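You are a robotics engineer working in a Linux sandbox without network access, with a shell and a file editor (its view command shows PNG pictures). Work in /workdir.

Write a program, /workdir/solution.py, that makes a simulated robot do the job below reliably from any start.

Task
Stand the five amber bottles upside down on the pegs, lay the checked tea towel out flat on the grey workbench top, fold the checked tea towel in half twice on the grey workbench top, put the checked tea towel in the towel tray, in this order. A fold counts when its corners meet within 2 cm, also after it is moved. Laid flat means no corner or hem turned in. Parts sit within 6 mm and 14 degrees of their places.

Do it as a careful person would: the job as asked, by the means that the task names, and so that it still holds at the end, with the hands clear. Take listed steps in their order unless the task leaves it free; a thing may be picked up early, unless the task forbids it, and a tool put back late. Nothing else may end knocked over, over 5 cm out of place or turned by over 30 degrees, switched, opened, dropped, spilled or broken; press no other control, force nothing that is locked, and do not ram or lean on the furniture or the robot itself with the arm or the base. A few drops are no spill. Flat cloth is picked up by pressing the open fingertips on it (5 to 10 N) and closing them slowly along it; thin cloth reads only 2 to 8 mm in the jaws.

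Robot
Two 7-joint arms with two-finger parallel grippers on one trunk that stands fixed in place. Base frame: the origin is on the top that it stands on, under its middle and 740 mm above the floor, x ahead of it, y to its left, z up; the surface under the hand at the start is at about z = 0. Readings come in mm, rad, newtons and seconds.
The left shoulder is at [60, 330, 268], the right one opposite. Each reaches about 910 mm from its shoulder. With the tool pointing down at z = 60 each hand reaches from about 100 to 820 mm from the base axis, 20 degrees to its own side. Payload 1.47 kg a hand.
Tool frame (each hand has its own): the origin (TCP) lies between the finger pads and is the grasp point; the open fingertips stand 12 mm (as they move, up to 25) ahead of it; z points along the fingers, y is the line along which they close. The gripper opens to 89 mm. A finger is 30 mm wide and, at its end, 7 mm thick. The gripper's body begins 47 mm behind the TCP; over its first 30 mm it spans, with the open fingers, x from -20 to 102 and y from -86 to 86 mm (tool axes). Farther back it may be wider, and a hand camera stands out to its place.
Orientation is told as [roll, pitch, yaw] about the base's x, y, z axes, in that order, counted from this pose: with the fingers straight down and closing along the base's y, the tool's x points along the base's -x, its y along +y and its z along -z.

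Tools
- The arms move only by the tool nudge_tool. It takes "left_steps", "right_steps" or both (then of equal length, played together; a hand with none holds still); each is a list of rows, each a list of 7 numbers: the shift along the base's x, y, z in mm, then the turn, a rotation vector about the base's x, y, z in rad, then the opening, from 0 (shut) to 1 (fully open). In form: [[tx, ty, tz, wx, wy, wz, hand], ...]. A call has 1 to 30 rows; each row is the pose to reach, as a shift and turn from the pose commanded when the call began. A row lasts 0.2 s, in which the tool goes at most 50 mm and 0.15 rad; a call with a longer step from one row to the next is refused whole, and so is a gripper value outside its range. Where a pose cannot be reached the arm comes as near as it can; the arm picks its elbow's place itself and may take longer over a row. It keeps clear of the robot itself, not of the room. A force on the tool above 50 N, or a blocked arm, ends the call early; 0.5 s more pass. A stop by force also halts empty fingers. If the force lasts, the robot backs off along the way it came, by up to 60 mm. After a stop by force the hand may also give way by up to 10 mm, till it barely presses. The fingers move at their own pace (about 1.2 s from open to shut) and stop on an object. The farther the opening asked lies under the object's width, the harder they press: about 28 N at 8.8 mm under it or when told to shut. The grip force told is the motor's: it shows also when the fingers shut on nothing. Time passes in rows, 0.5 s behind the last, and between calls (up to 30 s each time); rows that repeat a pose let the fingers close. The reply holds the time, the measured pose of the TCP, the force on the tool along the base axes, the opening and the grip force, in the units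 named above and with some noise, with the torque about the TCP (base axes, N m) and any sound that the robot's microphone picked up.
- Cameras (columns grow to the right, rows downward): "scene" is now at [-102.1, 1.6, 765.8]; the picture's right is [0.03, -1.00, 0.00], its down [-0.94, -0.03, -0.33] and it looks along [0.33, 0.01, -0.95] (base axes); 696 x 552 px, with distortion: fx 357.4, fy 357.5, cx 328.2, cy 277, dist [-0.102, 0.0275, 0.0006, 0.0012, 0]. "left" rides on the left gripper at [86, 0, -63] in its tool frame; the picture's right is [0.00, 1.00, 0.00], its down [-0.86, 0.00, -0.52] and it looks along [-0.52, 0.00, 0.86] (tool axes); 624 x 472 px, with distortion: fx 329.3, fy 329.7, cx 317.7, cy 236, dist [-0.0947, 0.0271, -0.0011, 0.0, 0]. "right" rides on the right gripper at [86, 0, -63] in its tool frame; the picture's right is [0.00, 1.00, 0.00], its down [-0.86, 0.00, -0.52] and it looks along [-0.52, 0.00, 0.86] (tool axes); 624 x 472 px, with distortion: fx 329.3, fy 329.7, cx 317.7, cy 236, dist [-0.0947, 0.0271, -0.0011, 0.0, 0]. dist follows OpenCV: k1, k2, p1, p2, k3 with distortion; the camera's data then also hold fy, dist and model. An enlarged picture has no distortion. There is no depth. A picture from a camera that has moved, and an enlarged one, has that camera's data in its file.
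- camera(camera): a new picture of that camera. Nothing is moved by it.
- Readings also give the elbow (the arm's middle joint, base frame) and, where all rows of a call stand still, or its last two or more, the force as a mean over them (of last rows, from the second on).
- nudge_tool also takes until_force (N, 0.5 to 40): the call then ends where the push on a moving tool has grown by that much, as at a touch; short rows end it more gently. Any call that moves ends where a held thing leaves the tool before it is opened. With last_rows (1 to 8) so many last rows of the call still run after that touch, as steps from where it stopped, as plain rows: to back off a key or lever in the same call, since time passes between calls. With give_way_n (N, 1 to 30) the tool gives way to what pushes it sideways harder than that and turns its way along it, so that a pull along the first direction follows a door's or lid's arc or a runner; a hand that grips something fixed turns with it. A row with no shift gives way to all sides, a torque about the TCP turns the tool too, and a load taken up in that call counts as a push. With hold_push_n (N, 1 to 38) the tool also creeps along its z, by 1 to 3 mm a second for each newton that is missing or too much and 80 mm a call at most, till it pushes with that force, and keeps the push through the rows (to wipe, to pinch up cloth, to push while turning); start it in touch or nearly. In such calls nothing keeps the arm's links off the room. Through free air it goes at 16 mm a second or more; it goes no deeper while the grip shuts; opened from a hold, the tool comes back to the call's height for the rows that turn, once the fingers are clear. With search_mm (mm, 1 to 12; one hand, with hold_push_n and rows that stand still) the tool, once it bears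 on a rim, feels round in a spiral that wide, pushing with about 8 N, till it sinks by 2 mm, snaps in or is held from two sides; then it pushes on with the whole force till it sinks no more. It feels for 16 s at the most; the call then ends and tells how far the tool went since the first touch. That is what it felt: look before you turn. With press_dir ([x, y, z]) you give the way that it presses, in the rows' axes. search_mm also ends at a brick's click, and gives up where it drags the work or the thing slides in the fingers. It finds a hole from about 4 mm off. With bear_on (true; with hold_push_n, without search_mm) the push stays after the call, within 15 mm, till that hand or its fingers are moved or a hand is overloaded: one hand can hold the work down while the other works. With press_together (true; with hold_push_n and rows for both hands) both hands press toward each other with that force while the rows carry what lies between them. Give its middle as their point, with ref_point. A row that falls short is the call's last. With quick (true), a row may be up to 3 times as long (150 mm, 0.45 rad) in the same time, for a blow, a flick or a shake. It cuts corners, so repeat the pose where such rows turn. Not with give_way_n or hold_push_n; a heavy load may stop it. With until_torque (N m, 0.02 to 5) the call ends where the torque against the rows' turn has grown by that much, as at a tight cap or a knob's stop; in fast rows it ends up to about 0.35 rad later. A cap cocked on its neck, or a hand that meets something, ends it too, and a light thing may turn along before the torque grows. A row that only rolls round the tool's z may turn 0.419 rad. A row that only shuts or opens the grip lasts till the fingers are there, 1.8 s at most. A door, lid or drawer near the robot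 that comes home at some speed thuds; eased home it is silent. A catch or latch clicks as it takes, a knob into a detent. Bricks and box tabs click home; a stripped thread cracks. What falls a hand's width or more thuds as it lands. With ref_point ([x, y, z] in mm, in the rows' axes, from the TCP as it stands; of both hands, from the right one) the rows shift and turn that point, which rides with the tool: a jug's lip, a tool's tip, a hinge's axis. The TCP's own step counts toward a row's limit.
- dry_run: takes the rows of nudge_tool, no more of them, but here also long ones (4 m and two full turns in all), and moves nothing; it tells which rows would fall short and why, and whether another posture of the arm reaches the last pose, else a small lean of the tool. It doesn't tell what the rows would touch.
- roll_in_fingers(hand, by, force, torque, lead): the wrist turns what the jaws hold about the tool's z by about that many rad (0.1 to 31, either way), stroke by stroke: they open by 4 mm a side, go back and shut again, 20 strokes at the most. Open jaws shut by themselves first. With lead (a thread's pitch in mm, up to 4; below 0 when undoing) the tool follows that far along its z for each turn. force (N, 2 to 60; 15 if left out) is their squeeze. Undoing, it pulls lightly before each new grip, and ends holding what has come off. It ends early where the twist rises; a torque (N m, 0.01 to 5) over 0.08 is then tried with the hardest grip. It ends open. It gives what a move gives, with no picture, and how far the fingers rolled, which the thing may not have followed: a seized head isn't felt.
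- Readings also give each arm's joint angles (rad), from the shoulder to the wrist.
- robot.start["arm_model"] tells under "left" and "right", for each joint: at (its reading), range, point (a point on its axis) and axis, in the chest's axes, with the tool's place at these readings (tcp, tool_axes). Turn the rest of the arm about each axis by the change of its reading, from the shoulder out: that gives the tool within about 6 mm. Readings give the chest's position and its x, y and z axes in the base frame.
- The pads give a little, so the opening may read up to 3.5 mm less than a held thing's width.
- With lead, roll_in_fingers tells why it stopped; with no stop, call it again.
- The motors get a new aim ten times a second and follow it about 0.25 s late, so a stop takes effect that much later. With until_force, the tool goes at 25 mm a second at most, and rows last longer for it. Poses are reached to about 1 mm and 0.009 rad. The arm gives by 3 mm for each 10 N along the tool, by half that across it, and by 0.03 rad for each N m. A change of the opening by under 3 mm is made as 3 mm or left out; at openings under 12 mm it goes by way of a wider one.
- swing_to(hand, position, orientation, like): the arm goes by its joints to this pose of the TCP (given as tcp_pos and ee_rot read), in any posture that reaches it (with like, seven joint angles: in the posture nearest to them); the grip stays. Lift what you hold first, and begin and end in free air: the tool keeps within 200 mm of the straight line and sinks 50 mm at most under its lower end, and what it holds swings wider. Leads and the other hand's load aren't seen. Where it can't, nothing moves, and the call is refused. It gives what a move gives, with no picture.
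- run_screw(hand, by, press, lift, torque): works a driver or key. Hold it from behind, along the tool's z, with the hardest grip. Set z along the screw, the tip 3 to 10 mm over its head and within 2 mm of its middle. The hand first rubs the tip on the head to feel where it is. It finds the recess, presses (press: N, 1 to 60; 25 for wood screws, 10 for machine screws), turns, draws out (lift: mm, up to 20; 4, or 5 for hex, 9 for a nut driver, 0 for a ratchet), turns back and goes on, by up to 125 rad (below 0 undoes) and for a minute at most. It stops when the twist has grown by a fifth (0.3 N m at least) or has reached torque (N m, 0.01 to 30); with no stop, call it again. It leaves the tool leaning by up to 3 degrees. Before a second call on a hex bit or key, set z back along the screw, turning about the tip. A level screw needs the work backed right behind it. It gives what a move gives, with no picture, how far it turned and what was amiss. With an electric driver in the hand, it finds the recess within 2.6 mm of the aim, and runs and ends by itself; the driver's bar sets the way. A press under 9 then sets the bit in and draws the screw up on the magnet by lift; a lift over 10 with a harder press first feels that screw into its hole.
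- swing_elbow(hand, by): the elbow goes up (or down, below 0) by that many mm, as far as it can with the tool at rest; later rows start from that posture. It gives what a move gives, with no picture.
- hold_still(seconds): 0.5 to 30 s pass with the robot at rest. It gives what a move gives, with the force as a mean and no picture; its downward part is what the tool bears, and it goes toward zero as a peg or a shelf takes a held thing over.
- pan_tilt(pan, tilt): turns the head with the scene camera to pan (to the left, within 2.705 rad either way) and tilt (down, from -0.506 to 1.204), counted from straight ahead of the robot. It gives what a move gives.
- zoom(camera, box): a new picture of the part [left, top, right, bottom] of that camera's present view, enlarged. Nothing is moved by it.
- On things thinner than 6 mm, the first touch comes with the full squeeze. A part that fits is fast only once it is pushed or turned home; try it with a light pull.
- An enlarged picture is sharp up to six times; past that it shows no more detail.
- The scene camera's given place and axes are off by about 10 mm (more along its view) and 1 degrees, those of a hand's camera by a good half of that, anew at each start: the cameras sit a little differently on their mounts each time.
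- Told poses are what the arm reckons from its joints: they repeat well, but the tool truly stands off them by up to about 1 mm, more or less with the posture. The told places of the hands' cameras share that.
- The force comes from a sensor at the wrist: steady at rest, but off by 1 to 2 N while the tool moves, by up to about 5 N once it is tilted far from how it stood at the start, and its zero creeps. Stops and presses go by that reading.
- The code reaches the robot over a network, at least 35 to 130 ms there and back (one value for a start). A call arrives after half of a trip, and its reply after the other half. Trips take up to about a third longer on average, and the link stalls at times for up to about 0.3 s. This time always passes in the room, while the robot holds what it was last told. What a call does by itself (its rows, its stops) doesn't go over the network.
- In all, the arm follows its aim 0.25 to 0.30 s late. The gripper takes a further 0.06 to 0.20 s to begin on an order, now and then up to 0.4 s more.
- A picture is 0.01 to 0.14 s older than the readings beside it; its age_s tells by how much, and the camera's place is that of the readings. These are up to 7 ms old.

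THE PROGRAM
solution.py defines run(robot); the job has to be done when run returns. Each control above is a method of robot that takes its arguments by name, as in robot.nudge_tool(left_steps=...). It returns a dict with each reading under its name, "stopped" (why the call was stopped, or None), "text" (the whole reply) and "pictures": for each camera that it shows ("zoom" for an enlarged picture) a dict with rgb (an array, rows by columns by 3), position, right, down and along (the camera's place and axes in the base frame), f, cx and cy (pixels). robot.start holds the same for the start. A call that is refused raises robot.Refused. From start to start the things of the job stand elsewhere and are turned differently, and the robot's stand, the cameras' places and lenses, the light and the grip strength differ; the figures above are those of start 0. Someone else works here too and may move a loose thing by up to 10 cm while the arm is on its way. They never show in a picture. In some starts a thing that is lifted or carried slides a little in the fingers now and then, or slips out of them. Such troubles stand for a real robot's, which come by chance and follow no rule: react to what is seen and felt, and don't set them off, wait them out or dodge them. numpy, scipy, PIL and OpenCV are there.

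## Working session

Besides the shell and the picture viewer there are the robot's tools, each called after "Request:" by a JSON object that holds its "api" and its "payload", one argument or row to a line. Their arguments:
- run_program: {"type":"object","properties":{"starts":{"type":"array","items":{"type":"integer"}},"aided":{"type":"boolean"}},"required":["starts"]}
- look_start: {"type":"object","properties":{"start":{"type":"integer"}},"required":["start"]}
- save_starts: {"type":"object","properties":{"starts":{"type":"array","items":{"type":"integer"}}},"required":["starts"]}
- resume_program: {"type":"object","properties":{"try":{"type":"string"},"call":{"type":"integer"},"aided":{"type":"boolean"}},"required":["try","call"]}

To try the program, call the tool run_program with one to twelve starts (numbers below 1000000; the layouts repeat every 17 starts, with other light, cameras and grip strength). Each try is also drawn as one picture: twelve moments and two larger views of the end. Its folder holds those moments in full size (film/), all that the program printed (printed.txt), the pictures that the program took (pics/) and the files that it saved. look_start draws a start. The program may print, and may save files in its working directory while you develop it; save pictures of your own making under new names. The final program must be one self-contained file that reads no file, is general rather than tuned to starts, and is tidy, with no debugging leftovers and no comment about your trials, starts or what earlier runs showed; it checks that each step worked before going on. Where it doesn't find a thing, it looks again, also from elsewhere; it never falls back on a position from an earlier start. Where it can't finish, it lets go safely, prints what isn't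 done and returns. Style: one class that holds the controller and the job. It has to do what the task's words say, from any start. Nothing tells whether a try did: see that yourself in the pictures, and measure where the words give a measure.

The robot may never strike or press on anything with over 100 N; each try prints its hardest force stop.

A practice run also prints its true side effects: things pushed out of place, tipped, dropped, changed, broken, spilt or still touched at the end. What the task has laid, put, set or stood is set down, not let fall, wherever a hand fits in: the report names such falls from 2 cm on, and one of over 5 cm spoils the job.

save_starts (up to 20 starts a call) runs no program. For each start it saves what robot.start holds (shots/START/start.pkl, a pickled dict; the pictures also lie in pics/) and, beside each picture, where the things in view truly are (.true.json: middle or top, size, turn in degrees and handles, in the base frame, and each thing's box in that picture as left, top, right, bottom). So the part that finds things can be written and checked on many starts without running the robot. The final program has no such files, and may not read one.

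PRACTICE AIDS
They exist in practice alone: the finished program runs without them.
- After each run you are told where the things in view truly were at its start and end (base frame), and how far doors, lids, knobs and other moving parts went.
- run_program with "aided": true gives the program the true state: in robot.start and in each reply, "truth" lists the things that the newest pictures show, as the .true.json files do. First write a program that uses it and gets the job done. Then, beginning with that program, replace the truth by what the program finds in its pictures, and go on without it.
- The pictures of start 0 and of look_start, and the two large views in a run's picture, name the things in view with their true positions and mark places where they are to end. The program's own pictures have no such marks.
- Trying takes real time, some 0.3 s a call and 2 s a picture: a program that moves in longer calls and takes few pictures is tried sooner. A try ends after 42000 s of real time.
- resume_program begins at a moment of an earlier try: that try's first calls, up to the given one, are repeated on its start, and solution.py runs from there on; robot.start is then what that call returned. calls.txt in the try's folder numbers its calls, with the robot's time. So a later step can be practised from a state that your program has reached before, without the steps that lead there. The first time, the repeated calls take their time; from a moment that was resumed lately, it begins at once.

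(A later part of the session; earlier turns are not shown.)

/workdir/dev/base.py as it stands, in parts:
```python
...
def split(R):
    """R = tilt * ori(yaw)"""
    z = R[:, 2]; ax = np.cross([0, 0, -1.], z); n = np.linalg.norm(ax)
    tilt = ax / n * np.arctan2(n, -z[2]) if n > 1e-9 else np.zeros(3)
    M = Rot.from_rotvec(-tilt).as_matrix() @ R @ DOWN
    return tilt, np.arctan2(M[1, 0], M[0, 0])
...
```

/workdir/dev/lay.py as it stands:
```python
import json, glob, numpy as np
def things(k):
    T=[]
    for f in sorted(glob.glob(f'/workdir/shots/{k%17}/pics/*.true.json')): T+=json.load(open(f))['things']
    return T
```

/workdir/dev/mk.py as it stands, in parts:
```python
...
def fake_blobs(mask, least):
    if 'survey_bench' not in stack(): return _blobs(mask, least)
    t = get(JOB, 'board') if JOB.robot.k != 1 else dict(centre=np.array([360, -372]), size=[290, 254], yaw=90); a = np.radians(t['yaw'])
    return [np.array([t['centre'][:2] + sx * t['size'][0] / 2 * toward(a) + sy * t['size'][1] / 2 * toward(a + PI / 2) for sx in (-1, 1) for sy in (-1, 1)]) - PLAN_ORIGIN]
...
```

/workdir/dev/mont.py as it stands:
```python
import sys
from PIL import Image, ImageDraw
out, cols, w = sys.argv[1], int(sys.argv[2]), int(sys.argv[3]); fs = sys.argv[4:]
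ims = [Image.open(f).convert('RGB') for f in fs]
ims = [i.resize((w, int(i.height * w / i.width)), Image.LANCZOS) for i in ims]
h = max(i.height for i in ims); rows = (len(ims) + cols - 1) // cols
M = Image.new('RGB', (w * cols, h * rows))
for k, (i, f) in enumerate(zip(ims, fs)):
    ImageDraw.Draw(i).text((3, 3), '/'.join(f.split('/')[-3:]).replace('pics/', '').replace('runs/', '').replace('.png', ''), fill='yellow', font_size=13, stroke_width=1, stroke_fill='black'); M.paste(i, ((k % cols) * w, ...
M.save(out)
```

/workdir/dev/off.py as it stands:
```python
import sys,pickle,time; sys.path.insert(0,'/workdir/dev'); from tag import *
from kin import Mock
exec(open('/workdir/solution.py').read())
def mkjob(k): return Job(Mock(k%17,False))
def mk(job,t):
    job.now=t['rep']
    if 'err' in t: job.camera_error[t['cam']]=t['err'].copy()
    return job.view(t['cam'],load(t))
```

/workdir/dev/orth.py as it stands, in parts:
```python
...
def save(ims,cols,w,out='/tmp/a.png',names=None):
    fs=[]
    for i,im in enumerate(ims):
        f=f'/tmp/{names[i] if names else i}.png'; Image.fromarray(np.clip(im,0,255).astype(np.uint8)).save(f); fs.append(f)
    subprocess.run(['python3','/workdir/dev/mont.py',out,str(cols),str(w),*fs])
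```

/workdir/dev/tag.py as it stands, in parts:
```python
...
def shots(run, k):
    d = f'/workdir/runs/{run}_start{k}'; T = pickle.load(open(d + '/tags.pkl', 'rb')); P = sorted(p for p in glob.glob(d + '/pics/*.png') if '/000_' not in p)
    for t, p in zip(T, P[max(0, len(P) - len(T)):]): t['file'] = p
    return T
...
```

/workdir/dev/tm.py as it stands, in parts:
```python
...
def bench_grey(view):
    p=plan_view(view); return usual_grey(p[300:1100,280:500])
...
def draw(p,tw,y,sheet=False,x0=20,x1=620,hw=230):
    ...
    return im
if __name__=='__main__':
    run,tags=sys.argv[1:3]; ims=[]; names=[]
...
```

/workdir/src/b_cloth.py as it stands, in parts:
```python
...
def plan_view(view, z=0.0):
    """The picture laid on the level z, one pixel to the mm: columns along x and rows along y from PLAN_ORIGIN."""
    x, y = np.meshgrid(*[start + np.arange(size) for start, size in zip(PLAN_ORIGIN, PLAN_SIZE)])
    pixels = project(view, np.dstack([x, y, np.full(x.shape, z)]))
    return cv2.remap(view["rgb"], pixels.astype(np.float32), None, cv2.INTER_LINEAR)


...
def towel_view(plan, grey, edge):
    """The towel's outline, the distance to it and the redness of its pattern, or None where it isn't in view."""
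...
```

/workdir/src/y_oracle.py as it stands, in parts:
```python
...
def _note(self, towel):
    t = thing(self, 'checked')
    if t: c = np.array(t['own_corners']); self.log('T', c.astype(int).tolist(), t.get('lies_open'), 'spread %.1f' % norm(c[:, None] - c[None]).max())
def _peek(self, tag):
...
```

Request:
{"api": "run_program", "payload": {
  "starts": [0,1,2,3,4,5,6,8,9,11,13,15],
  "aided": true
}}

```text
start 0: the program ran to its end; ended at 473 s after 212 calls; force stops 0; side effects: tea towel is still touched; picture: runs/024_start0/film.png
truly, at the start (base frame, mm): draining rack middle [277.0, -320.0, 52.0], turned -101.0 degrees; amber bottle middle [452.0, -396.0, 27.0], turned 91.0 degrees; amber bottle middle [451.0, -341.0, 27.0], turned 91.0 degrees; amber bottle middle [450.0, -289.0, 27.0], turned 91.0 degrees; amber bottle middle [449.0, -237.0, 27.0], turned 91.0 degrees; amber bottle middle [448.0, -188.0, 27.0], turned 91.0 degrees; checked tea towel middle [263.0, 110.0, 23.0], its own corners [[270.0, -31.0, 1.0], [325.0, 90.0, 2.0], [213.0, 196.0, 16.0], [191.0, 89.0, 1.0]], 26% lying open; grey workbench top top [123.0, 28.0, 0.0], turned 90.0 degrees; towel tray top [328.0, 337.0, 4.0], turned 106.0 degrees; rinsing board middle [376.0, -292.0, 8.0], turned 91.0 degrees; towel tray middle [328.0, 337.0, 13.0], turned 106.0 degrees
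truly, at the end (base frame, mm): draining rack middle [277.0, -320.0, 52.0], turned -101.0 degrees; amber bottle middle [452.0, -396.0, 27.0], turned 91.0 degrees; amber bottle middle [451.0, -341.0, 27.0], turned 91.0 degrees; amber bottle middle [450.0, -289.0, 27.0], turned 91.0 degrees; amber bottle middle [449.0, -237.0, 27.0], turned 91.0 degrees; amber bottle middle [448.0, -188.0, 27.0], turned 91.0 degrees; checked tea towel middle [483.0, 116.0, 20.0], its own corners [[476.0, -78.0, 66.0], [361.0, 212.0, 26.0], [478.0, 364.0, 26.0], [437.0, 112.0, 10.0]], 34% lying open; grey workbench top top [123.0, 28.0, 0.0], turned 90.0 degrees; towel tray top [326.0, 335.0, 4.0], turned 90.0 degrees; rinsing board middle [376.0, -292.0, 8.0], turned 91.0 degrees; towel tray middle [326.0, 335.0, 13.0], turned 90.0 degrees
trying again, as the corner beside the held one was not caught
trying again, as the corner beside the held one was not caught
trying again, as the corner beside the held one was not caught
trying again, as the corner beside the held one was not caught
le "solution.py", line 1087, in park
    self.swing(hand, pose)
    ~~~~~~~~~~^^^^^^^^^^^^
  File "solution.py", line 615, in swing
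    self.call("swing_to", **goal)
    ~~~~~~~~~^^^^^^^^^^^^^^^^^^^^
  File "solution.py", line 1554, in _dev_call
    if t - BEGAN > 60 * MINUTES: raise TimeoutError('dev limit')
                                 ^^^^^^^^^^^^^^^^^^^^^^^^^^^^^^^
TimeoutError: dev limit

start 1: the program ran to its end; ended at 546 s after 252 calls; force stops 2, the hardest at 66 N; side effects: tea towel is still touched; picture: runs/024_start1/film.png
truly, at the start (base frame, mm): draining rack middle [242.0, -357.0, 49.0], turned -90.0 degrees; amber bottle middle [464.0, -487.0, 27.0], turned 91.0 degrees; amber bottle middle [462.0, -432.0, 27.0], turned 91.0 degrees; amber bottle middle [461.0, -380.0, 27.0], turned 91.0 degrees; amber bottle middle [460.0, -328.0, 27.0], turned 91.0 degrees; amber bottle middle [459.0, -279.0, 27.0], turned 91.0 degrees; checked tea towel middle [263.0, 8.0, 21.0], its own corners [[270.0, -131.0, 1.0], [324.0, -11.0, 2.0], [210.0, 95.0, 1.0], [187.0, -40.0, 6.0]], 25% lying open; grey workbench top top [123.0, -72.0, 0.0], turned 90.0 degrees; towel tray top [302.0, 237.0, 4.0], turned 82.0 degrees; painted t-shirt middle [160.0, -656.0, 32.0], its own corners (two of the hem, then the upper outer ends) [[239.0, -652.0, 1.0], [167.0, -660.0, 1.0], [111.0, -558.0, 1.0], [215.0, -733.0, 1.0]], the middle of its top edge [76.0, -634.0, 5.0], 21% lying open
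truly, at the end (base frame, mm): draining rack middle [242.0, -357.0, 49.0], turned -90.0 degrees; amber bottle middle [464.0, -487.0, 27.0], turned 91.0 degrees; amber bottle middle [462.0, -432.0, 27.0], turned 91.0 degrees; amber bottle middle [461.0, -380.0, 27.0], turned 91.0 degrees; amber bottle middle [460.0, -328.0, 27.0], turned 91.0 degrees; amber bottle middle [459.0, -279.0, 27.0], turned 91.0 degrees; checked tea towel middle [385.0, -55.0, 6.0], its own corners [[347.0, -132.0, 2.0], [473.0, -37.0, 1.0], [341.0, -126.0, 2.0], [355.0, -139.0, 1.0]], 24% lying open; grey workbench top top [123.0, -72.0, 0.0], turned 90.0 degrees; towel tray top [299.0, 256.0, 4.0], turned 90.0 degrees; rinsing board middle [387.0, -383.0, 8.0], turned 91.0 degrees; towel tray middle [299.0, 256.0, 13.0], turned 90.0 degrees
trying again, as it found no way there; nothing moved
trying again, as a move ended early: stopped in row 6 (left hand): the force on the tool passed its limit at 54 N (the readings are from after the stop) (hand on the other arm); the commanded pose is now the measured one
trying again, as a move ended early: stopped in row 6 (left hand): the force on the tool passed its limit at 66 N (the readings are from after the stop) (hand on the other arm); the commanded pose is now the measured one
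^^^^^^^^^^^^^^^^
  File "solution.py", line 529, in rows
    stopped = self.call("nudge_tool", **steps, **(options or {}))["stopped"]
              ~~~~~~~~~^^^^^^^^^^^^^^^^^^^^^^^^^^^^^^^^^^^^^^^^^^
  File "solution.py", line 1554, in _dev_call
    if t - BEGAN > 60 * MINUTES: raise TimeoutError('dev limit')
                                 ^^^^^^^^^^^^^^^^^^^^^^^^^^^^^^^
TimeoutError: dev limit

start 2: the program ran to its end; ended at 477 s after 205 calls; force stops 0; side effects: none; picture: runs/024_start2/film.png
truly, at the start (base frame, mm): draining rack middle [308.0, -229.0, 52.0], turned -98.0 degrees; amber bottle middle [415.0, -406.0, 27.0], turned 82.0 degrees; amber bottle middle [423.0, -351.0, 27.0], turned 82.0 degrees; amber bottle middle [431.0, -300.0, 27.0], turned 82.0 degrees; amber bottle middle [438.0, -248.0, 27.0], turned 82.0 degrees; amber bottle middle [445.0, -200.0, 27.0], turned 82.0 degrees; checked tea towel middle [261.0, 110.0, 19.0], its own corners [[270.0, -32.0, 1.0], [325.0, 89.0, 2.0], [211.0, 198.0, 1.0], [190.0, 63.0, 1.0]], 27% lying open; grey workbench top top [123.0, 28.0, 0.0], turned 90.0 degrees; towel tray top [348.0, 373.0, 4.0], turned 94.0 degrees; rinsing board middle [357.0, -290.0, 8.0], turned 82.0 degrees; towel tray middle [348.0, 373.0, 13.0], turned 94.0 degrees
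truly, at the end (base frame, mm): draining rack middle [308.0, -229.0, 52.0], turned -98.0 degrees; amber bottle middle [415.0, -406.0, 27.0], turned 82.0 degrees; amber bottle middle [423.0, -351.0, 27.0], turned 82.0 degrees; amber bottle middle [431.0, -300.0, 27.0], turned 82.0 degrees; amber bottle middle [438.0, -248.0, 27.0], turned 82.0 degrees; amber bottle middle [445.0, -200.0, 27.0], turned 82.0 degrees; checked tea towel middle [185.0, 100.0, 14.0], its own corners [[140.0, -75.0, 11.0], [127.0, 234.0, 31.0], [302.0, 275.0, 3.0], [223.0, 71.0, 6.0]], 33% lying open; grey workbench top top [123.0, 28.0, 0.0], turned 90.0 degrees; towel tray top [348.0, 412.0, 4.0], turned 90.0 degrees; towel tray middle [348.0, 412.0, 13.0], turned 90.0 degrees; rinsing board middle [357.0, -290.0, 8.0], turned 82.0 degrees
trying again, as the corner beside the held one was not caught
trying again, as the corner beside the held one was not caught
w("scene", self.call("zoom", camera="scene", box=[int(value) for value in box])["pictures"]["zoom"])
                              ~~~~~~~~~^^^^^^^^^^^^^^^^^^^^^^^^^^^^^^^^^^^^^^^^^^^^^^^^^^^^^^^^^^^
  File "solution.py", line 1554, in _dev_call
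    if t - BEGAN > 60 * MINUTES: raise TimeoutError('dev limit')
                                 ^^^^^^^^^^^^^^^^^^^^^^^^^^^^^^^
TimeoutError: dev limit

start 3: the program ran to its end; ended at 459 s after 197 calls; force stops 1, the hardest at 59 N; side effects: tea towel is still touched; picture: runs/024_start3/film.png
truly, at the start (base frame, mm): draining rack middle [264.0, -240.0, 52.0], turned 164.0 degrees; amber bottle middle [453.0, -377.0, 27.0], turned 87.0 degrees; amber bottle middle [456.0, -322.0, 27.0], turned 87.0 degrees; amber bottle middle [459.0, -270.0, 27.0], turned 87.0 degrees; amber bottle middle [462.0, -218.0, 27.0], turned 87.0 degrees; amber bottle middle [465.0, -169.0, 27.0], turned 87.0 degrees; checked tea towel middle [261.0, 110.0, 19.0], its own corners [[270.0, -32.0, 1.0], [325.0, 89.0, 2.0], [210.0, 199.0, 1.0], [190.0, 66.0, 1.0]], 27% lying open; grey workbench top top [123.0, 28.0, 0.0], turned 90.0 degrees; towel tray top [324.0, 399.0, 4.0], turned 91.0 degrees; rinsing board middle [385.0, -267.0, 8.0], turned 87.0 degrees; towel tray middle [324.0, 399.0, 13.0], turned 91.0 degrees
truly, at the end (base frame, mm): draining rack middle [264.0, -240.0, 52.0], turned 164.0 degrees; amber bottle middle [453.0, -377.0, 27.0], turned 87.0 degrees; amber bottle middle [456.0, -322.0, 27.0], turned 87.0 degrees; amber bottle middle [459.0, -270.0, 27.0], turned 87.0 degrees; amber bottle middle [462.0, -218.0, 27.0], turned 87.0 degrees; amber bottle middle [465.0, -169.0, 27.0], turned 87.0 degrees; checked tea towel middle [426.0, 134.0, 20.0], its own corners [[429.0, 199.0, 1.0], [298.0, 75.0, 44.0], [362.0, 91.0, 4.0], [459.0, 307.0, 11.0]], 26% lying open; grey workbench top top [123.0, 28.0, 0.0], turned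 90.0 degrees; towel tray top [324.0, 399.0, 4.0], turned 91.0 degrees; towel tray middle [324.0, 399.0, 13.0], turned 91.0 degrees; rinsing board middle [385.0, -267.0, 8.0], turned 87.0 degrees
trying again, as the corner beside the held one was not caught
trying again, as the corner beside the held one was not caught
trying again, as it found no way there; nothing moved
trying again, as no trailing corner was caught
trying again, as a move ended early: stopped in row 5 (left hand): the force on the tool passed its limit at 59 N (the readings are from after the stop) (hand on the other arm); the commanded pose is now the measured one
^^^^^^^^^^^^^^^^
  File "solution.py", line 529, in rows
    stopped = self.call("nudge_tool", **steps, **(options or {}))["stopped"]
              ~~~~~~~~~^^^^^^^^^^^^^^^^^^^^^^^^^^^^^^^^^^^^^^^^^^
  File "solution.py", line 1554, in _dev_call
    if t - BEGAN > 60 * MINUTES: raise TimeoutError('dev limit')
                                 ^^^^^^^^^^^^^^^^^^^^^^^^^^^^^^^
TimeoutError: dev limit

start 4: the program ran to its end; ended at 505 s after 230 calls; force stops 0; side effects: tea towel is still touched; picture: runs/024_start4/film.png
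truly, at the start (base frame, mm): draining rack middle [242.0, -185.0, 52.0], turned -79.0 degrees; amber bottle middle [372.0, -376.0, 27.0], turned 81.0 degrees; amber bottle middle [381.0, -322.0, 27.0], turned 81.0 degrees; amber bottle middle [389.0, -270.0, 27.0], turned 81.0 degrees; amber bottle middle [398.0, -219.0, 27.0], turned 81.0 degrees; amber bottle middle [405.0, -171.0, 27.0], turned 81.0 degrees; checked tea towel middle [261.0, 110.0, 19.0], its own corners [[270.0, -32.0, 1.0], [325.0, 89.0, 2.0], [211.0, 198.0, 1.0], [188.0, 65.0, 2.0]], 27% lying open; grey workbench top top [123.0, 28.0, 0.0], turned 90.0 degrees; towel tray top [313.0, 382.0, 4.0], turned 101.0 degrees; towel tray middle [313.0, 382.0, 13.0], turned 101.0 degrees; rinsing board middle [316.0, -260.0, 8.0], turned 81.0 degrees
truly, at the end (base frame, mm): draining rack middle [242.0, -185.0, 52.0], turned -79.0 degrees; amber bottle middle [372.0, -376.0, 27.0], turned 81.0 degrees; amber bottle middle [381.0, -322.0, 27.0], turned 81.0 degrees; amber bottle middle [389.0, -270.0, 27.0], turned 81.0 degrees; amber bottle middle [398.0, -219.0, 27.0], turned 81.0 degrees; amber bottle middle [405.0, -171.0, 27.0], turned 81.0 degrees; checked tea towel middle [459.0, 179.0, 18.0], its own corners [[479.0, 443.0, 1.0], [398.0, 78.0, 16.0], [466.0, -4.0, 58.0], [290.0, 251.0, 19.0]], 45% lying open; grey workbench top top [123.0, 28.0, 0.0], turned 90.0 degrees; towel tray top [314.0, 417.0, 4.0], turned 90.0 degrees; towel tray middle [314.0, 417.0, 13.0], turned 90.0 degrees; rinsing board middle [316.0, -260.0, 8.0], turned 81.0 degrees
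trying again, as the corner beside the held one was not caught
trying again, as the corner beside the held one was not caught
^^^^^^^^^^^^^^^^
  File "solution.py", line 529, in rows
    stopped = self.call("nudge_tool", **steps, **(options or {}))["stopped"]
              ~~~~~~~~~^^^^^^^^^^^^^^^^^^^^^^^^^^^^^^^^^^^^^^^^^^
  File "solution.py", line 1554, in _dev_call
    if t - BEGAN > 60 * MINUTES: raise TimeoutError('dev limit')
                                 ^^^^^^^^^^^^^^^^^^^^^^^^^^^^^^^
TimeoutError: dev limit

start 5: the program ran to its end; ended at 561 s after 255 calls; force stops 1, the hardest at 104 N; side effects: tea towel is still touched; picture: runs/024_start5/film.png
truly, at the start (base frame, mm): draining rack middle [228.0, -278.0, 52.0], turned 76.0 degrees; amber bottle middle [409.0, -381.0, 27.0], turned 88.0 degrees; amber bottle middle [411.0, -326.0, 27.0], turned 88.0 degrees; amber bottle middle [413.0, -274.0, 27.0], turned 88.0 degrees; amber bottle middle [414.0, -222.0, 27.0], turned 88.0 degrees; amber bottle middle [416.0, -173.0, 27.0], turned 88.0 degrees; checked tea towel middle [261.0, 110.0, 19.0], its own corners [[270.0, -32.0, 1.0], [325.0, 89.0, 2.0], [210.0, 199.0, 1.0], [190.0, 66.0, 1.0]], 27% lying open; grey workbench top top [123.0, 28.0, 0.0], turned 90.0 degrees; towel tray top [348.0, 367.0, 4.0], turned 87.0 degrees; rinsing board middle [339.0, -273.0, 8.0], turned 88.0 degrees; towel tray middle [348.0, 367.0, 13.0], turned 87.0 degrees
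truly, at the end (base frame, mm): draining rack middle [228.0, -278.0, 52.0], turned 76.0 degrees; amber bottle middle [409.0, -381.0, 27.0], turned 88.0 degrees; amber bottle middle [411.0, -326.0, 27.0], turned 88.0 degrees; amber bottle middle [413.0, -274.0, 27.0], turned 88.0 degrees; amber bottle middle [414.0, -222.0, 27.0], turned 88.0 degrees; amber bottle middle [416.0, -173.0, 27.0], turned 88.0 degrees; checked tea towel middle [326.0, 62.0, 3.0], its own corners [[114.0, 114.0, 27.0], [531.0, 175.0, 1.0], [559.0, -66.0, -8.0], [120.0, -81.0, 1.0]], 82% lying open; grey workbench top top [123.0, 28.0, 0.0], turned 90.0 degrees; towel tray top [348.0, 367.0, 4.0], turned 87.0 degrees; towel tray middle [348.0, 367.0, 13.0], turned 87.0 degrees; rinsing board middle [339.0, -273.0, 8.0], turned 88.0 degrees
trying again, as a move ended early: stopped in row 6 (right hand): the force on the tool passed its limit at 104 N (the readings are from after the stop) (hand on the other arm); the commanded pose is now the measured one
trying again, as the towel's edge was missed
trying again, as the corner beside the held one was not caught
trying again, as the towel's edge was missed
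^^^^^^^^^^^^^^^^
  File "solution.py", line 529, in rows
    stopped = self.call("nudge_tool", **steps, **(options or {}))["stopped"]
              ~~~~~~~~~^^^^^^^^^^^^^^^^^^^^^^^^^^^^^^^^^^^^^^^^^^
  File "solution.py", line 1554, in _dev_call
    if t - BEGAN > 60 * MINUTES: raise TimeoutError('dev limit')
                                 ^^^^^^^^^^^^^^^^^^^^^^^^^^^^^^^
TimeoutError: dev limit

start 6: the program ran to its end; ended at 433 s after 232 calls; force stops 0; side effects: none; picture: runs/024_start6/film.png
truly, at the start (base frame, mm): draining rack middle [248.0, -208.0, 52.0], turned 81.0 degrees; amber bottle middle [425.0, -388.0, 27.0], turned 88.0 degrees; amber bottle middle [427.0, -333.0, 27.0], turned 88.0 degrees; amber bottle middle [429.0, -281.0, 27.0], turned 88.0 degrees; amber bottle middle [431.0, -229.0, 27.0], turned 88.0 degrees; amber bottle middle [433.0, -180.0, 27.0], turned 88.0 degrees; checked tea towel middle [265.0, 106.0, 23.0], its own corners [[269.0, -32.0, 1.0], [325.0, 91.0, 2.0], [207.0, 201.0, 16.0], [185.0, 74.0, 1.0]], 22% lying open; grey workbench top top [123.0, 28.0, 0.0], turned 90.0 degrees; towel tray top [311.0, 337.0, 4.0], turned 99.0 degrees; rinsing board middle [355.0, -279.0, 8.0], turned 88.0 degrees; towel tray middle [311.0, 337.0, 13.0], turned 99.0 degrees
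truly, at the end (base frame, mm): draining rack middle [248.0, -208.0, 52.0], turned 81.0 degrees; amber bottle middle [425.0, -388.0, 27.0], turned 88.0 degrees; amber bottle middle [427.0, -333.0, 27.0], turned 88.0 degrees; amber bottle middle [429.0, -281.0, 27.0], turned 88.0 degrees; amber bottle middle [431.0, -229.0, 27.0], turned 88.0 degrees; amber bottle middle [433.0, -180.0, 27.0], turned 88.0 degrees; checked tea towel middle [322.0, 86.0, 4.0], its own corners [[550.0, -58.0, 4.0], [119.0, -47.0, 3.0], [104.0, 209.0, 1.0], [529.0, 245.0, 6.0]], 84% lying open; grey workbench top top [123.0, 28.0, 0.0], turned 90.0 degrees; towel tray top [311.0, 335.0, 4.0], turned 100.0 degrees; rinsing board middle [355.0, -279.0, 8.0], turned 88.0 degrees; towel tray middle [311.0, 335.0, 13.0], turned 100.0 degrees
trying again, as it found no way there; nothing moved
trying again, as the towel's edge was missed
trying again, as the towel's edge was missed
trying again, as the towel's edge was missed
trying again, as the towel's edge was missed
trying again, as the towel's edge was missed
trying again, as the towel's edge was missed
trying again, as the towel's edge was missed
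Traceback (most recent call last):
  File "solution.py", line 1575, in run
    experiment(job)
    ~~~~~~~~~~^^^^^
  File "solution.py", line 1602, in experiment
    try: job.handle_towel()
         ~~~~~~~~~~~~~~~~^^
  File "solution.py", line 1536, in handle_towel
    raise RuntimeError("the towel is not folded and in the tray")
RuntimeError: the towel is not folded and in the tray

start 8: the program ran to its end; ended at 455 s after 204 calls; force stops 0; side effects: tea towel is still touched; picture: runs/024_start8/film.png
truly, at the start (base frame, mm): draining rack middle [240.0, -384.0, 50.0], turned -96.0 degrees; amber bottle middle [453.0, -493.0, 27.0], turned 91.0 degrees; amber bottle middle [452.0, -438.0, 27.0], turned 91.0 degrees; amber bottle middle [451.0, -386.0, 27.0], turned 91.0 degrees; amber bottle middle [450.0, -334.0, 27.0], turned 91.0 degrees; amber bottle middle [449.0, -285.0, 27.0], turned 91.0 degrees; checked tea towel middle [261.0, 10.0, 19.0], its own corners [[270.0, -132.0, 1.0], [325.0, -11.0, 2.0], [210.0, 99.0, 1.0], [189.0, -33.0, 1.0]], 27% lying open; grey workbench top top [123.0, -72.0, 0.0], turned 90.0 degrees; towel tray top [307.0, 286.0, 4.0], turned 85.0 degrees; rinsing board middle [377.0, -389.0, 8.0], turned 91.0 degrees
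truly, at the end (base frame, mm): draining rack middle [240.0, -384.0, 50.0], turned -96.0 degrees; amber bottle middle [453.0, -493.0, 27.0], turned 91.0 degrees; amber bottle middle [452.0, -438.0, 27.0], turned 91.0 degrees; amber bottle middle [451.0, -386.0, 27.0], turned 91.0 degrees; amber bottle middle [450.0, -334.0, 27.0], turned 91.0 degrees; amber bottle middle [449.0, -285.0, 27.0], turned 91.0 degrees; checked tea towel middle [249.0, 59.0, 328.0], its own corners [[235.0, 61.0, 402.0], [243.0, 13.0, 336.0], [288.0, 57.0, 292.0], [205.0, 121.0, 167.0]], 11% lying open; grey workbench top top [123.0, -72.0, 0.0], turned 90.0 degrees; towel tray top [307.0, 286.0, 4.0], turned 85.0 degrees; towel tray middle [307.0, 286.0, 13.0], turned 85.0 degrees
trying again, as it found no way there; nothing moved
trying again, as a move ended early: None
trying again, as the corner beside the held one was not caught
trying again, as the corner beside the held one was not caught
le "solution.py", line 1087, in park
    self.swing(hand, pose)
    ~~~~~~~~~~^^^^^^^^^^^^
  File "solution.py", line 615, in swing
    self.call("swing_to", **goal)
    ~~~~~~~~~^^^^^^^^^^^^^^^^^^^^
  File "solution.py", line 1554, in _dev_call
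    if t - BEGAN > 60 * MINUTES: raise TimeoutError('dev limit')
                                 ^^^^^^^^^^^^^^^^^^^^^^^^^^^^^^^
TimeoutError: dev limit

start 9: the program ran to its end; ended at 460 s after 214 calls; force stops 0; side effects: tea towel is still touched; picture: runs/024_start9/film.png
truly, at the start (base frame, mm): draining rack middle [281.0, -339.0, 52.0], turned 104.0 degrees; amber bottle middle [456.0, -404.0, 27.0], turned 94.0 degrees; amber bottle middle [452.0, -349.0, 27.0], turned 94.0 degrees; amber bottle middle [448.0, -297.0, 27.0], turned 94.0 degrees; amber bottle middle [444.0, -245.0, 27.0], turned 94.0 degrees; amber bottle middle [441.0, -196.0, 27.0], turned 94.0 degrees; checked tea towel middle [261.0, 110.0, 19.0], its own corners [[270.0, -32.0, 1.0], [325.0, 89.0, 2.0], [210.0, 199.0, 1.0], [190.0, 66.0, 1.0]], 27% lying open; grey workbench top top [123.0, 28.0, 0.0], turned 90.0 degrees; towel tray top [347.0, 418.0, 4.0], turned 92.0 degrees; rinsing board middle [374.0, -304.0, 8.0], turned 94.0 degrees
truly, at the end (base frame, mm): draining rack middle [281.0, -339.0, 52.0], turned 104.0 degrees; amber bottle middle [456.0, -404.0, 27.0], turned 94.0 degrees; amber bottle middle [452.0, -349.0, 27.0], turned 94.0 degrees; amber bottle middle [448.0, -297.0, 27.0], turned 94.0 degrees; amber bottle middle [444.0, -245.0, 27.0], turned 94.0 degrees; amber bottle middle [441.0, -196.0, 27.0], turned 94.0 degrees; checked tea towel middle [523.0, -52.0, 95.0], its own corners [[554.0, -35.0, 18.0], [583.0, -104.0, 235.0], [533.0, -36.0, 37.0], [405.0, 48.0, 45.0]], 27% lying open; grey workbench top top [123.0, 28.0, 0.0], turned 90.0 degrees; towel tray top [347.0, 418.0, 4.0], turned 92.0 degrees; rinsing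 board middle [374.0, -304.0, 8.0], turned 94.0 degrees; towel tray middle [347.0, 418.0, 13.0], turned 92.0 degrees
trying again, as it found no way there; nothing moved
trying again, as the corner beside the held one was not caught
trying again, as the corner beside the held one was not caught
le "solution.py", line 1087, in park
    self.swing(hand, pose)
    ~~~~~~~~~~^^^^^^^^^^^^
  File "solution.py", line 615, in swing
    self.call("swing_to", **goal)
    ~~~~~~~~~^^^^^^^^^^^^^^^^^^^^
  File "solution.py", line 1554, in _dev_call
    if t - BEGAN > 60 * MINUTES: raise TimeoutError('dev limit')
                                 ^^^^^^^^^^^^^^^^^^^^^^^^^^^^^^^
TimeoutError: dev limit

start 11: the program ran to its end; ended at 495 s after 232 calls; force stops 0; side effects: tea towel is still touched; picture: runs/024_start11/film.png
truly, at the start (base frame, mm): draining rack middle [240.0, -349.0, 52.0], turned 56.0 degrees; amber bottle middle [411.0, -487.0, 27.0], turned 78.0 degrees; amber bottle middle [422.0, -433.0, 27.0], turned 78.0 degrees; amber bottle middle [432.0, -382.0, 27.0], turned 78.0 degrees; amber bottle middle [443.0, -332.0, 27.0], turned 78.0 degrees; amber bottle middle [453.0, -284.0, 27.0], turned 78.0 degrees; checked tea towel middle [261.0, 10.0, 19.0], its own corners [[270.0, -132.0, 1.0], [325.0, -11.0, 2.0], [210.0, 98.0, 1.0], [189.0, -33.0, 1.0]], 27% lying open; grey workbench top top [123.0, -72.0, 0.0], turned 90.0 degrees; towel tray top [309.0, 267.0, 4.0], turned 91.0 degrees; rinsing board middle [360.0, -369.0, 8.0], turned 78.0 degrees; painted t-shirt middle [160.0, -656.0, 32.0], its own corners (two of the hem, then the upper outer ends) [[239.0, -652.0, 1.0], [167.0, -660.0, 1.0], [111.0, -558.0, 1.0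], [215.0, -733.0, 1.0]], the middle of its top edge [76.0, -634.0, 5.0], 21% lying open; towel tray middle [309.0, 267.0, 13.0], turned 91.0 degrees
truly, at the end (base frame, mm): draining rack middle [240.0, -349.0, 52.0], turned 56.0 degrees; amber bottle middle [411.0, -487.0, 27.0], turned 78.0 degrees; amber bottle middle [422.0, -433.0, 27.0], turned 78.0 degrees; amber bottle middle [432.0, -382.0, 27.0], turned 78.0 degrees; amber bottle middle [443.0, -332.0, 27.0], turned 78.0 degrees; amber bottle middle [453.0, -284.0, 27.0], turned 78.0 degrees; checked tea towel middle [228.0, -165.0, 389.0], its own corners [[221.0, -187.0, 216.0], [228.0, -162.0, 221.0], [208.0, -82.0, 390.0], [266.0, -99.0, 374.0]], 11% lying open; grey workbench top top [123.0, -72.0, 0.0], turned 90.0 degrees; towel tray top [309.0, 267.0, 4.0], turned 91.0 degrees; rinsing board middle [360.0, -369.0, 8.0], turned 78.0 degrees
trying again, as the corner beside the held one was not caught
trying again, as it found no way there; nothing moved
trying again, as it found no way there; nothing moved
le "solution.py", line 1087, in park
    self.swing(hand, pose)
    ~~~~~~~~~~^^^^^^^^^^^^
  File "solution.py", line 615, in swing
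    self.call("swing_to", **goal)
    ~~~~~~~~~^^^^^^^^^^^^^^^^^^^^
  File "solution.py", line 1554, in _dev_call
    if t - BEGAN > 60 * MINUTES: raise TimeoutError('dev limit')
                                 ^^^^^^^^^^^^^^^^^^^^^^^^^^^^^^^
TimeoutError: dev limit

start 13: the program ran to its end; ended at 521 s after 233 calls; force stops 1, the hardest at 59 N; side effects: tea towel is still touched; picture: runs/024_start13/film.png
truly, at the start (base frame, mm): draining rack middle [227.0, -244.0, 52.0], turned -95.0 degrees; amber bottle middle [378.0, -404.0, 27.0], turned 82.0 degrees; amber bottle middle [386.0, -350.0, 27.0], turned 82.0 degrees; amber bottle middle [393.0, -298.0, 27.0], turned 82.0 degrees; amber bottle middle [401.0, -247.0, 27.0], turned 82.0 degrees; amber bottle middle [407.0, -198.0, 27.0], turned 82.0 degrees; checked tea towel middle [261.0, 110.0, 19.0], its own corners [[270.0, -32.0, 1.0], [325.0, 89.0, 2.0], [210.0, 199.0, 1.0], [190.0, 66.0, 1.0]], 27% lying open; grey workbench top top [123.0, 28.0, 0.0], turned 90.0 degrees; towel tray top [345.0, 426.0, 4.0], turned 91.0 degrees; rinsing board middle [320.0, -289.0, 8.0], turned 82.0 degrees; towel tray middle [345.0, 426.0, 13.0], turned 91.0 degrees
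truly, at the end (base frame, mm): draining rack middle [227.0, -244.0, 52.0], turned -95.0 degrees; amber bottle middle [378.0, -404.0, 27.0], turned 82.0 degrees; amber bottle middle [386.0, -350.0, 27.0], turned 82.0 degrees; amber bottle middle [393.0, -298.0, 27.0], turned 82.0 degrees; amber bottle middle [401.0, -247.0, 27.0], turned 82.0 degrees; amber bottle middle [407.0, -198.0, 27.0], turned 82.0 degrees; checked tea towel middle [561.0, -75.0, 49.0], its own corners [[425.0, -5.0, 1.0], [580.0, -77.0, 164.0], [481.0, -87.0, 1.0], [574.0, -71.0, 145.0]], 18% lying open; grey workbench top top [123.0, 28.0, 0.0], turned 90.0 degrees; towel tray top [345.0, 426.0, 4.0], turned 91.0 degrees; rinsing board middle [320.0, -289.0, 8.0], turned 82.0 degrees; towel tray middle [345.0, 426.0, 13.0], turned 91.0 degrees
trying again, as the corner beside the held one was not caught
trying again, as the corner beside the held one was not caught
trying again, as a move ended early: stopped in row 5 (right hand): the force on the tool passed its limit at 59 N (the readings are from after the stop) (hand on the other arm); the commanded pose is now the measured one
^^^^^^^^^^^^^^^^
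  File "solution.py", line 529, in rows
    stopped = self.call("nudge_tool", **steps, **(options or {}))["stopped"]
              ~~~~~~~~~^^^^^^^^^^^^^^^^^^^^^^^^^^^^^^^^^^^^^^^^^^
  File "solution.py", line 1554, in _dev_call
    if t - BEGAN > 60 * MINUTES: raise TimeoutError('dev limit')
                                 ^^^^^^^^^^^^^^^^^^^^^^^^^^^^^^^
TimeoutError: dev limit

start 15: the program ran to its end; ended at 517 s after 236 calls; force stops 0; side effects: tea towel is still touched; picture: runs/024_start15/film.png
truly, at the start (base frame, mm): draining rack middle [237.0, -182.0, 52.0], turned 78.0 degrees; amber bottle middle [440.0, -367.0, 27.0], turned 100.0 degrees; amber bottle middle [431.0, -313.0, 27.0], turned 100.0 degrees; amber bottle middle [422.0, -261.0, 27.0], turned 100.0 degrees; amber bottle middle [414.0, -210.0, 27.0], turned 100.0 degrees; amber bottle middle [405.0, -162.0, 27.0], turned 100.0 degrees; checked tea towel middle [261.0, 110.0, 19.0], its own corners [[270.0, -32.0, 1.0], [325.0, 89.0, 2.0], [210.0, 199.0, 1.0], [190.0, 66.0, 1.0]], 27% lying open; grey workbench top top [123.0, 28.0, 0.0], turned 90.0 degrees; towel tray top [361.0, 438.0, 4.0], turned 88.0 degrees; rinsing board middle [350.0, -275.0, 8.0], turned 100.0 degrees; towel tray middle [361.0, 438.0, 13.0], turned 88.0 degrees
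truly, at the end (base frame, mm): draining rack middle [237.0, -182.0, 52.0], turned 78.0 degrees; amber bottle middle [440.0, -367.0, 27.0], turned 100.0 degrees; amber bottle middle [431.0, -313.0, 27.0], turned 100.0 degrees; amber bottle middle [422.0, -261.0, 27.0], turned 100.0 degrees; amber bottle middle [414.0, -210.0, 27.0], turned 100.0 degrees; amber bottle middle [405.0, -162.0, 27.0], turned 100.0 degrees; checked tea towel middle [518.0, 2.0, 54.0], its own corners [[588.0, -52.0, 129.0], [414.0, 165.0, 31.0], [387.0, 118.0, 15.0], [575.0, -41.0, 145.0]], 34% lying open; grey workbench top top [123.0, 28.0, 0.0], turned 90.0 degrees; towel tray top [361.0, 438.0, 4.0], turned 88.0 degrees; towel tray middle [361.0, 438.0, 13.0], turned 88.0 degrees; rinsing board middle [350.0, -275.0, 8.0], turned 100.0 degrees
trying again, as the corner beside the held one was not caught
trying again, as the towel's edge was missed
trying again, as the corner beside the held one was not caught
^^^^^^^^^^^^^^^^
  File "solution.py", line 529, in rows
    stopped = self.call("nudge_tool", **steps, **(options or {}))["stopped"]
              ~~~~~~~~~^^^^^^^^^^^^^^^^^^^^^^^^^^^^^^^^^^^^^^^^^^
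  File "solution.py", line 1554, in _dev_call
    if t - BEGAN > 60 * MINUTES: raise TimeoutError('dev limit')
                                 ^^^^^^^^^^^^^^^^^^^^^^^^^^^^^^^
TimeoutError: dev limit
```

```bash
cd /workdir; cat > dev/ev.sh <<'E'
#!/bin/bash
# ev.sh run k : events only
grep "^   \(pinch\|diagonal\|short\|TROUBLE\|STATE\|straighten\|aim\|bench\|SPREAD\|lay\|try\)" /workdir/runs/$1_start$2/log.txt | sed 's/^   //; s/pinch \(.\)[a-z]* .*/p\1/; s/TROUBLE /!/; s/diagonal /D/; s/short /S/; s/STATE /=/; s/\.[0-9]*$//' | cut -c1-${3:-28} | tr '\n' ' '; echo
E
chmod +x dev/ev.sh; for k in 0 1 2 3 4 5 6 8 9 11 13 15; do echo -n "$k: "; dev/ev.sh 024 $k; done
```

```text
0: bench 532.6 (np.float64(-143 pr pl D369 !the corner beside the held  =0 pr pl D442 !the corner beside the held  =0 pr pl D316 pr D452 !the corner beside the held  =0 pr pl D482 !the corner beside the held  =0 pr pl D451 
1: bench 532.6 (np.float64(-221 pr pl D420 pl straighten !it found no way there; noth =0 pr pl D438 pl !a move ended early: stopped =0 pr pl D355 pr D470 pl !a move ended early: stopped =0 pr pl D451 pl S188 =1 =2 =3 aim [316.47, 317.76] 1 =0 pr 
2: bench 535.6 (np.float64(-89. pr pl D442 !the corner beside the held  =0 pr pl D346 pr D483 pl S201 =0 pr pr pr pl D453 !the corner beside the held  =0 pr pl D443 pl S276 =0 pr 
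3: bench 536.6 (np.float64(-116 pr pl D410 !the corner beside the held  =0 pr pl D369 !the corner beside the held  =0 pr pl D377 pl straighten !it found no way there; noth =0 pr !no trailing corner was caug =0 pr pl D293 pr D445 pl !a move ended early: stopped 
4: bench 538.6 (np.float64(-44. pr pr pl D457 pl pl S243 =1 =2 =0 pr pl D339 pr D462 !the corner beside the held  =0 pr pl D455 !the corner beside the held  =0 pr pl D462 
5: bench 536.6 (np.float64(-127 pr pl D421 pl !a move ended early: stopped =0 pr pl D469 pl S189 =1 =1 !the towel's edge was missed =2 =0 pr pl D322 pr D474 !the corner beside the held  =0 pr pl D470 pl S193 =1 !the towel's edge was missed =1 
6: bench 536.6 (np.float64(-68. pr pl D421 pl straighten !it found no way there; noth =0 pr pl D459 pl S189 =1 !the towel's edge was missed =1 !the towel's edge was missed =1 !the towel's edge was missed =1 !the towel's edge was missed =1 !the towel's edge was missed =1 !the towel's edge was missed =1 !the towel's edge was missed =1 
8: bench 535.6 (np.float64(-240 pr pl D441 pl straighten !it found no way there; noth =0 pr pl D345 pr D469 pl !a move ended early: None =0 pr pl D338 pr D467 !the corner beside the held  =0 pr pl D472 !the corner beside the held  =0 pr 
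9: bench 537.6 (np.float64(-149 pr pl D419 pl straighten !it found no way there; noth =0 pr pl D362 !the corner beside the held  =0 pr pl D474 !the corner beside the held  =0 pr pl D481 pl S205 =0 pr pl D441 pl S237 =0 pr pl 
11: bench 534.6 (np.float64(-202 pr pl D422 !the corner beside the held  =0 pr pl D452 pl S196 =1 =1 =2 =0 pr pl straighten !it found no way there; noth =0 pr pl straighten !it found no way there; noth =0 pr pl D268 
13: bench 535.6 (np.float64(-105 pr pl D417 !the corner beside the held  =0 pr pl D424 pl S191 =1 =2 =0 pr pl D297 pr D480 !the corner beside the held  =0 pr pl D406 pl !a move ended early: stopped =0 pr pl 
15: bench 536.6 (np.float64(-41. pr pl D434 !the corner beside the held  =0 pr pl D476 pl S192 =1 =1 !the towel's edge was missed =1 =2 =0 pr pl D304 pr D452 !the corner beside the held  =0 pr 
```

```bash
cd /workdir; cat dev/tag.py dev/orth.py; cat > dev/fl.py <<'E'
"""fl.py run caller nth starts: towel pictures of a caller with outline, corners and truth"""
exec(open('/workdir/dev/tm.py').read().split("if __name__")[0])
import re
def lane(run,k):
    l=[x for x in open(f'/workdir/runs/{run}_start{k}/log.txt') if x.startswith('   bench')][0]; return float(l.split()[1]), float(l.split()[-1])
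def truth(t):
    c=[x for x in t['truth'] if 'checked' in x['name'] and 'own_corners' in x]
    return np.array(c[0]['own_corners']) if c else None
def panel(run,k,t,g,sheet=False,x0=100,x1=620,hw=260):
    j=mkjob(k); e,y=lane(run,k); y=int(y); p=plan_view(mk(j,t)); tw=towel_view(p,g,e); im=draw(p,tw,y,sheet,x0,x1,hw); c=truth(t)
    if c is not None:
        for i,q in enumerate(c): cv2.putText(im,str(i),(int(y+hw-1-q[1])-5,int(x1-1-q[0])+5),0,.7,(255,0,255) if q[2]<30 else (0,255,255),2)
    return im
def grey_of(run,k):
    T=shots(run,k); return bench_grey(mk(mkjob(k),[t for t in T if t['tag']=='survey_bench'][0]))
if __name__=='__main__':
    run=sys.argv[1]; ims=[]; names=[]
    for a in sys.argv[4:]:
        k,ns=a.split(':'); k=int(k); T=shots(run,k); g=grey_of(run,k)
        for n in ns.split(','):
            t=[t for t in T if t['n']==int(n)][0]; sh=sys.argv[3]=='s'; ims.append(panel(run,k,t,g,sh,20 if sh else 100)); names.append(f'{k}#{n}')
    save(ims,int(sys.argv[2]),min(520,1900//int(sys.argv[2])),names=names)
E
grep -v "^  File\|^    " runs/024_start0/log.txt | sed 's/ q\[.*//; s/ F\[[^]]*\]//g' | sed -n '28,75p' | cut -c1-170
```

```text
"""tag.py run tags(comma) out cols width starts... : montage"""
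import sys, glob, pickle, subprocess, numpy as np
from PIL import Image
def shots(run, k):
    d = f'/workdir/runs/{run}_start{k}'; T = pickle.load(open(d + '/tags.pkl', 'rb')); P = sorted(p for p in glob.glob(d + '/pics/*.png') if '/000_' not in p)
    for t, p in zip(T, P[max(0, len(P) - len(T)):]): t['file'] = p
    return T
def load(t): return dict(t['pic'], rgb=np.array(Image.open(t['file']).convert('RGB')))
if __name__ == '__main__':
    run, tags, out, cols, w = sys.argv[1:6]; fs = []
    for tag in tags.split(','):
        for k in sys.argv[6:]: fs += [t['file'] for t in shots(run, k) if t['tag'] == tag][-1:]
    subprocess.run(['python3', '/workdir/dev/mont.py', out, cols, w, *fs])
def byn(run, k, n): return [t for t in shots(run, k) if t.get('n') == n][0]
exec(open('/workdir/dev/off.py').read())
from PIL import Image
import subprocess
E21=pickle.load(open('/workdir/dev/head021.pkl','rb'))
def ortho(view,y0,y1,x0=0,x1=620,z=0,s=1.0):
    X,Y=np.meshgrid(np.arange(x1,x0,-s),np.arange(y1,y0,-s),indexing='ij')
    u=project(view,np.stack([X,Y,np.full(X.shape,z)],-1)).astype(np.float32)
    return cv2.remap(view['rgb'],u[...,0],u[...,1],cv2.INTER_LINEAR)
def save(ims,cols,w,out='/tmp/a.png',names=None):
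    fs=[]
    for i,im in enumerate(ims):
        f=f'/tmp/{names[i] if names else i}.png'; Image.fromarray(np.clip(im,0,255).astype(np.uint8)).save(f); fs.append(f)
    subprocess.run(['python3','/workdir/dev/mont.py',out,str(cols),str(w),*fs])
#26 move_tray nudge t=33.7 r7  l[473.0, 379.9, 36.4][0.002, -0.002, 1.85] w4.0
#27 move_tray nudge t=36.3 r19  l[479.3, 337.4, 36.2][0.0, -0.003, 1.58] w4.0
#28 move_tray nudge t=37.8 r6  l[479.1, 337.5, 35.2][0.0, -0.003, 1.571] w25.9
#29 park nudge t=39.2 r4  l[477.6, 337.0, 205.3][-0.002, -0.003, 1.571] w25.9
#30 park swing t=40.7 r4  l[470.1, 289.7, 320.0][0.0, 0.0, 1.942] w25.9
#31 find_tray zoom t=40.7 r2  
   tray [324.02, 336.93, 0.42]
   bench 532.6 (np.float64(-143.0), np.float64(210.93111257038464)) 33.97
#32 park swing t=42.6 r4  r[469.5, -255.6, 320.2][0.002, -0.002, -1.939] w88.8
#33 park swing t=43.6 r3  l[470.0, 323.8, 319.7][0.002, 0.0, 1.942] w25.9
#34 see_towel zoom t=43.6 r1  
   T [[271, -31, 1], [326, 90, 2], [185, 219, 5], [191, 89, 1]] 0.28 spread 264.4
#35 see_towel zoom t=43.6 r3  
   T [[271, -31, 1], [326, 90, 2], [185, 219, 5], [191, 89, 1]] 0.28 spread 264.4
   pinch right [282.45, 4.99] -0.33 70
#36 pinch_corner swing t=46.8 r7  r[282.2, 5.3, 219.7][-0.002, -0.005, -0.326] w88.8
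#37 pinch nudge t=48.7 r11  r[282.0, 4.4, 41.7][0.0, 0.003, -0.33] w70.1
#38 pinch nudge t=50.2 r17  r[283.0, 5.5, 23.3][0.002, 0.003, -0.328] w70.1
#39 pinch nudge t=54.7 r62  r[284.2, 6.3, 28.4][0.007, 0.002, -0.326] w3.5
#40 pinch_corner nudge t=56.0 r20  r[283.1, 5.7, 75.3][0.001, 0.0, -0.325] w3.5
#41 take_trailing nudge t=60.3 r55  r[234.5, 143.1, 559.8][0.524, 0.304, -0.822] w3.5
#42 take_trailing nudge t=64.1 r47  r[576.3, -115.6, 280.3][0.01, -0.002, -0.897] w3.5
#43 see_towel zoom t=64.1 r3  
   T [[507, -122, 244], [374, 41, 12], [402, 84, 1], [511, -141, 122]] 0.2 spread 335.4
   pinch left [363.48, 15.34] 1.32 54
#44 pinch_corner swing t=66.5 r34  l[362.7, 14.8, 219.7][0.0, -0.004, 1.318] w25.9
#45 pinch nudge t=68.3 r47  l[363.8, 16.1, 44.8][0.002, 0.006, 1.316] w54.1
#46 pinch nudge t=69.7 r38  l[364.0, 15.3, 26.6][0.0, 0.006, 1.316] w54.1
#47 pinch nudge t=73.6 r94  l[366.7, 13.9, 28.7][-0.007, 0.01, 1.319] w3.2
#48 pinch_corner nudge t=74.9 r34  l[363.7, 15.3, 74.1][0.002, 0.009, 1.318] w2.9
#49 together nudge t=77.9 r92  l[420.2, 195.2, 400.1][0.003, -0.003, 0.398] w2.9
#50 stretch nudge t=80.0 r42 stopped in row 6 (left hand): the force on the tool changed by as much as was asked; the commanded pose now lies on the row's line, as far al
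   diagonal 369.7
#51 together nudge t=85.7 r105  l[475.3, 313.6, 94.5][0.004, -0.002, 0.508] w2.4
#52 see_towel zoom t=85.7 r5  
   T [[391, -23, 43], [492, 331, 61], [317, 342, 5], [392, 102, 1]] 0.34 spread 374.4
#53 let_go nudge t=89.0 r57  l[475.5, 313.1, 170.4][0.004, -0.002, 0.508] w54.1
#54 take_short_side nudge t=90.2 r22  l[474.7, 313.1, 269.7][0.004, -0.002, 0.508] w54.1
#55 see_towel zoom t=90.2 r4  
   T [[390, -23, 44], [493, 320, 28], [322, 340, 5], [388, 99, 5]] 0.35 spread 371.4
   TROUBLE the corner beside the held one was not caught
#56 let_go nudge t=92.7 r40  l[474.8, 313.2, 345.3][0.004, -0.002, 0.508] w49.9
#57 park swing t=95.0 r41  l[469.9, 324.1, 319.6][-0.001, -0.002, 1.943] w49.9
#58 put_down nudge t=99.9 r81  r[301.3, 33.6, 69.6][0.0, -0.002, -0.4] w3.5
#59 let_go nudge t=102.3 r28  r[301.0, 33.8, 145.6][0.002, -0.002, -0.401] w49.9
#60 park nudge t=103.4 r4  r[300.7, 33.6, 204.3][0.002, -0.002, -0.4] w49.9
#61 park swing t=105.9 r8  r[470.0, -254.6, 319.2][-0.001, -0.002, -1.941] w49.9
#62 see_towel zoom t=105.9 r2  
```

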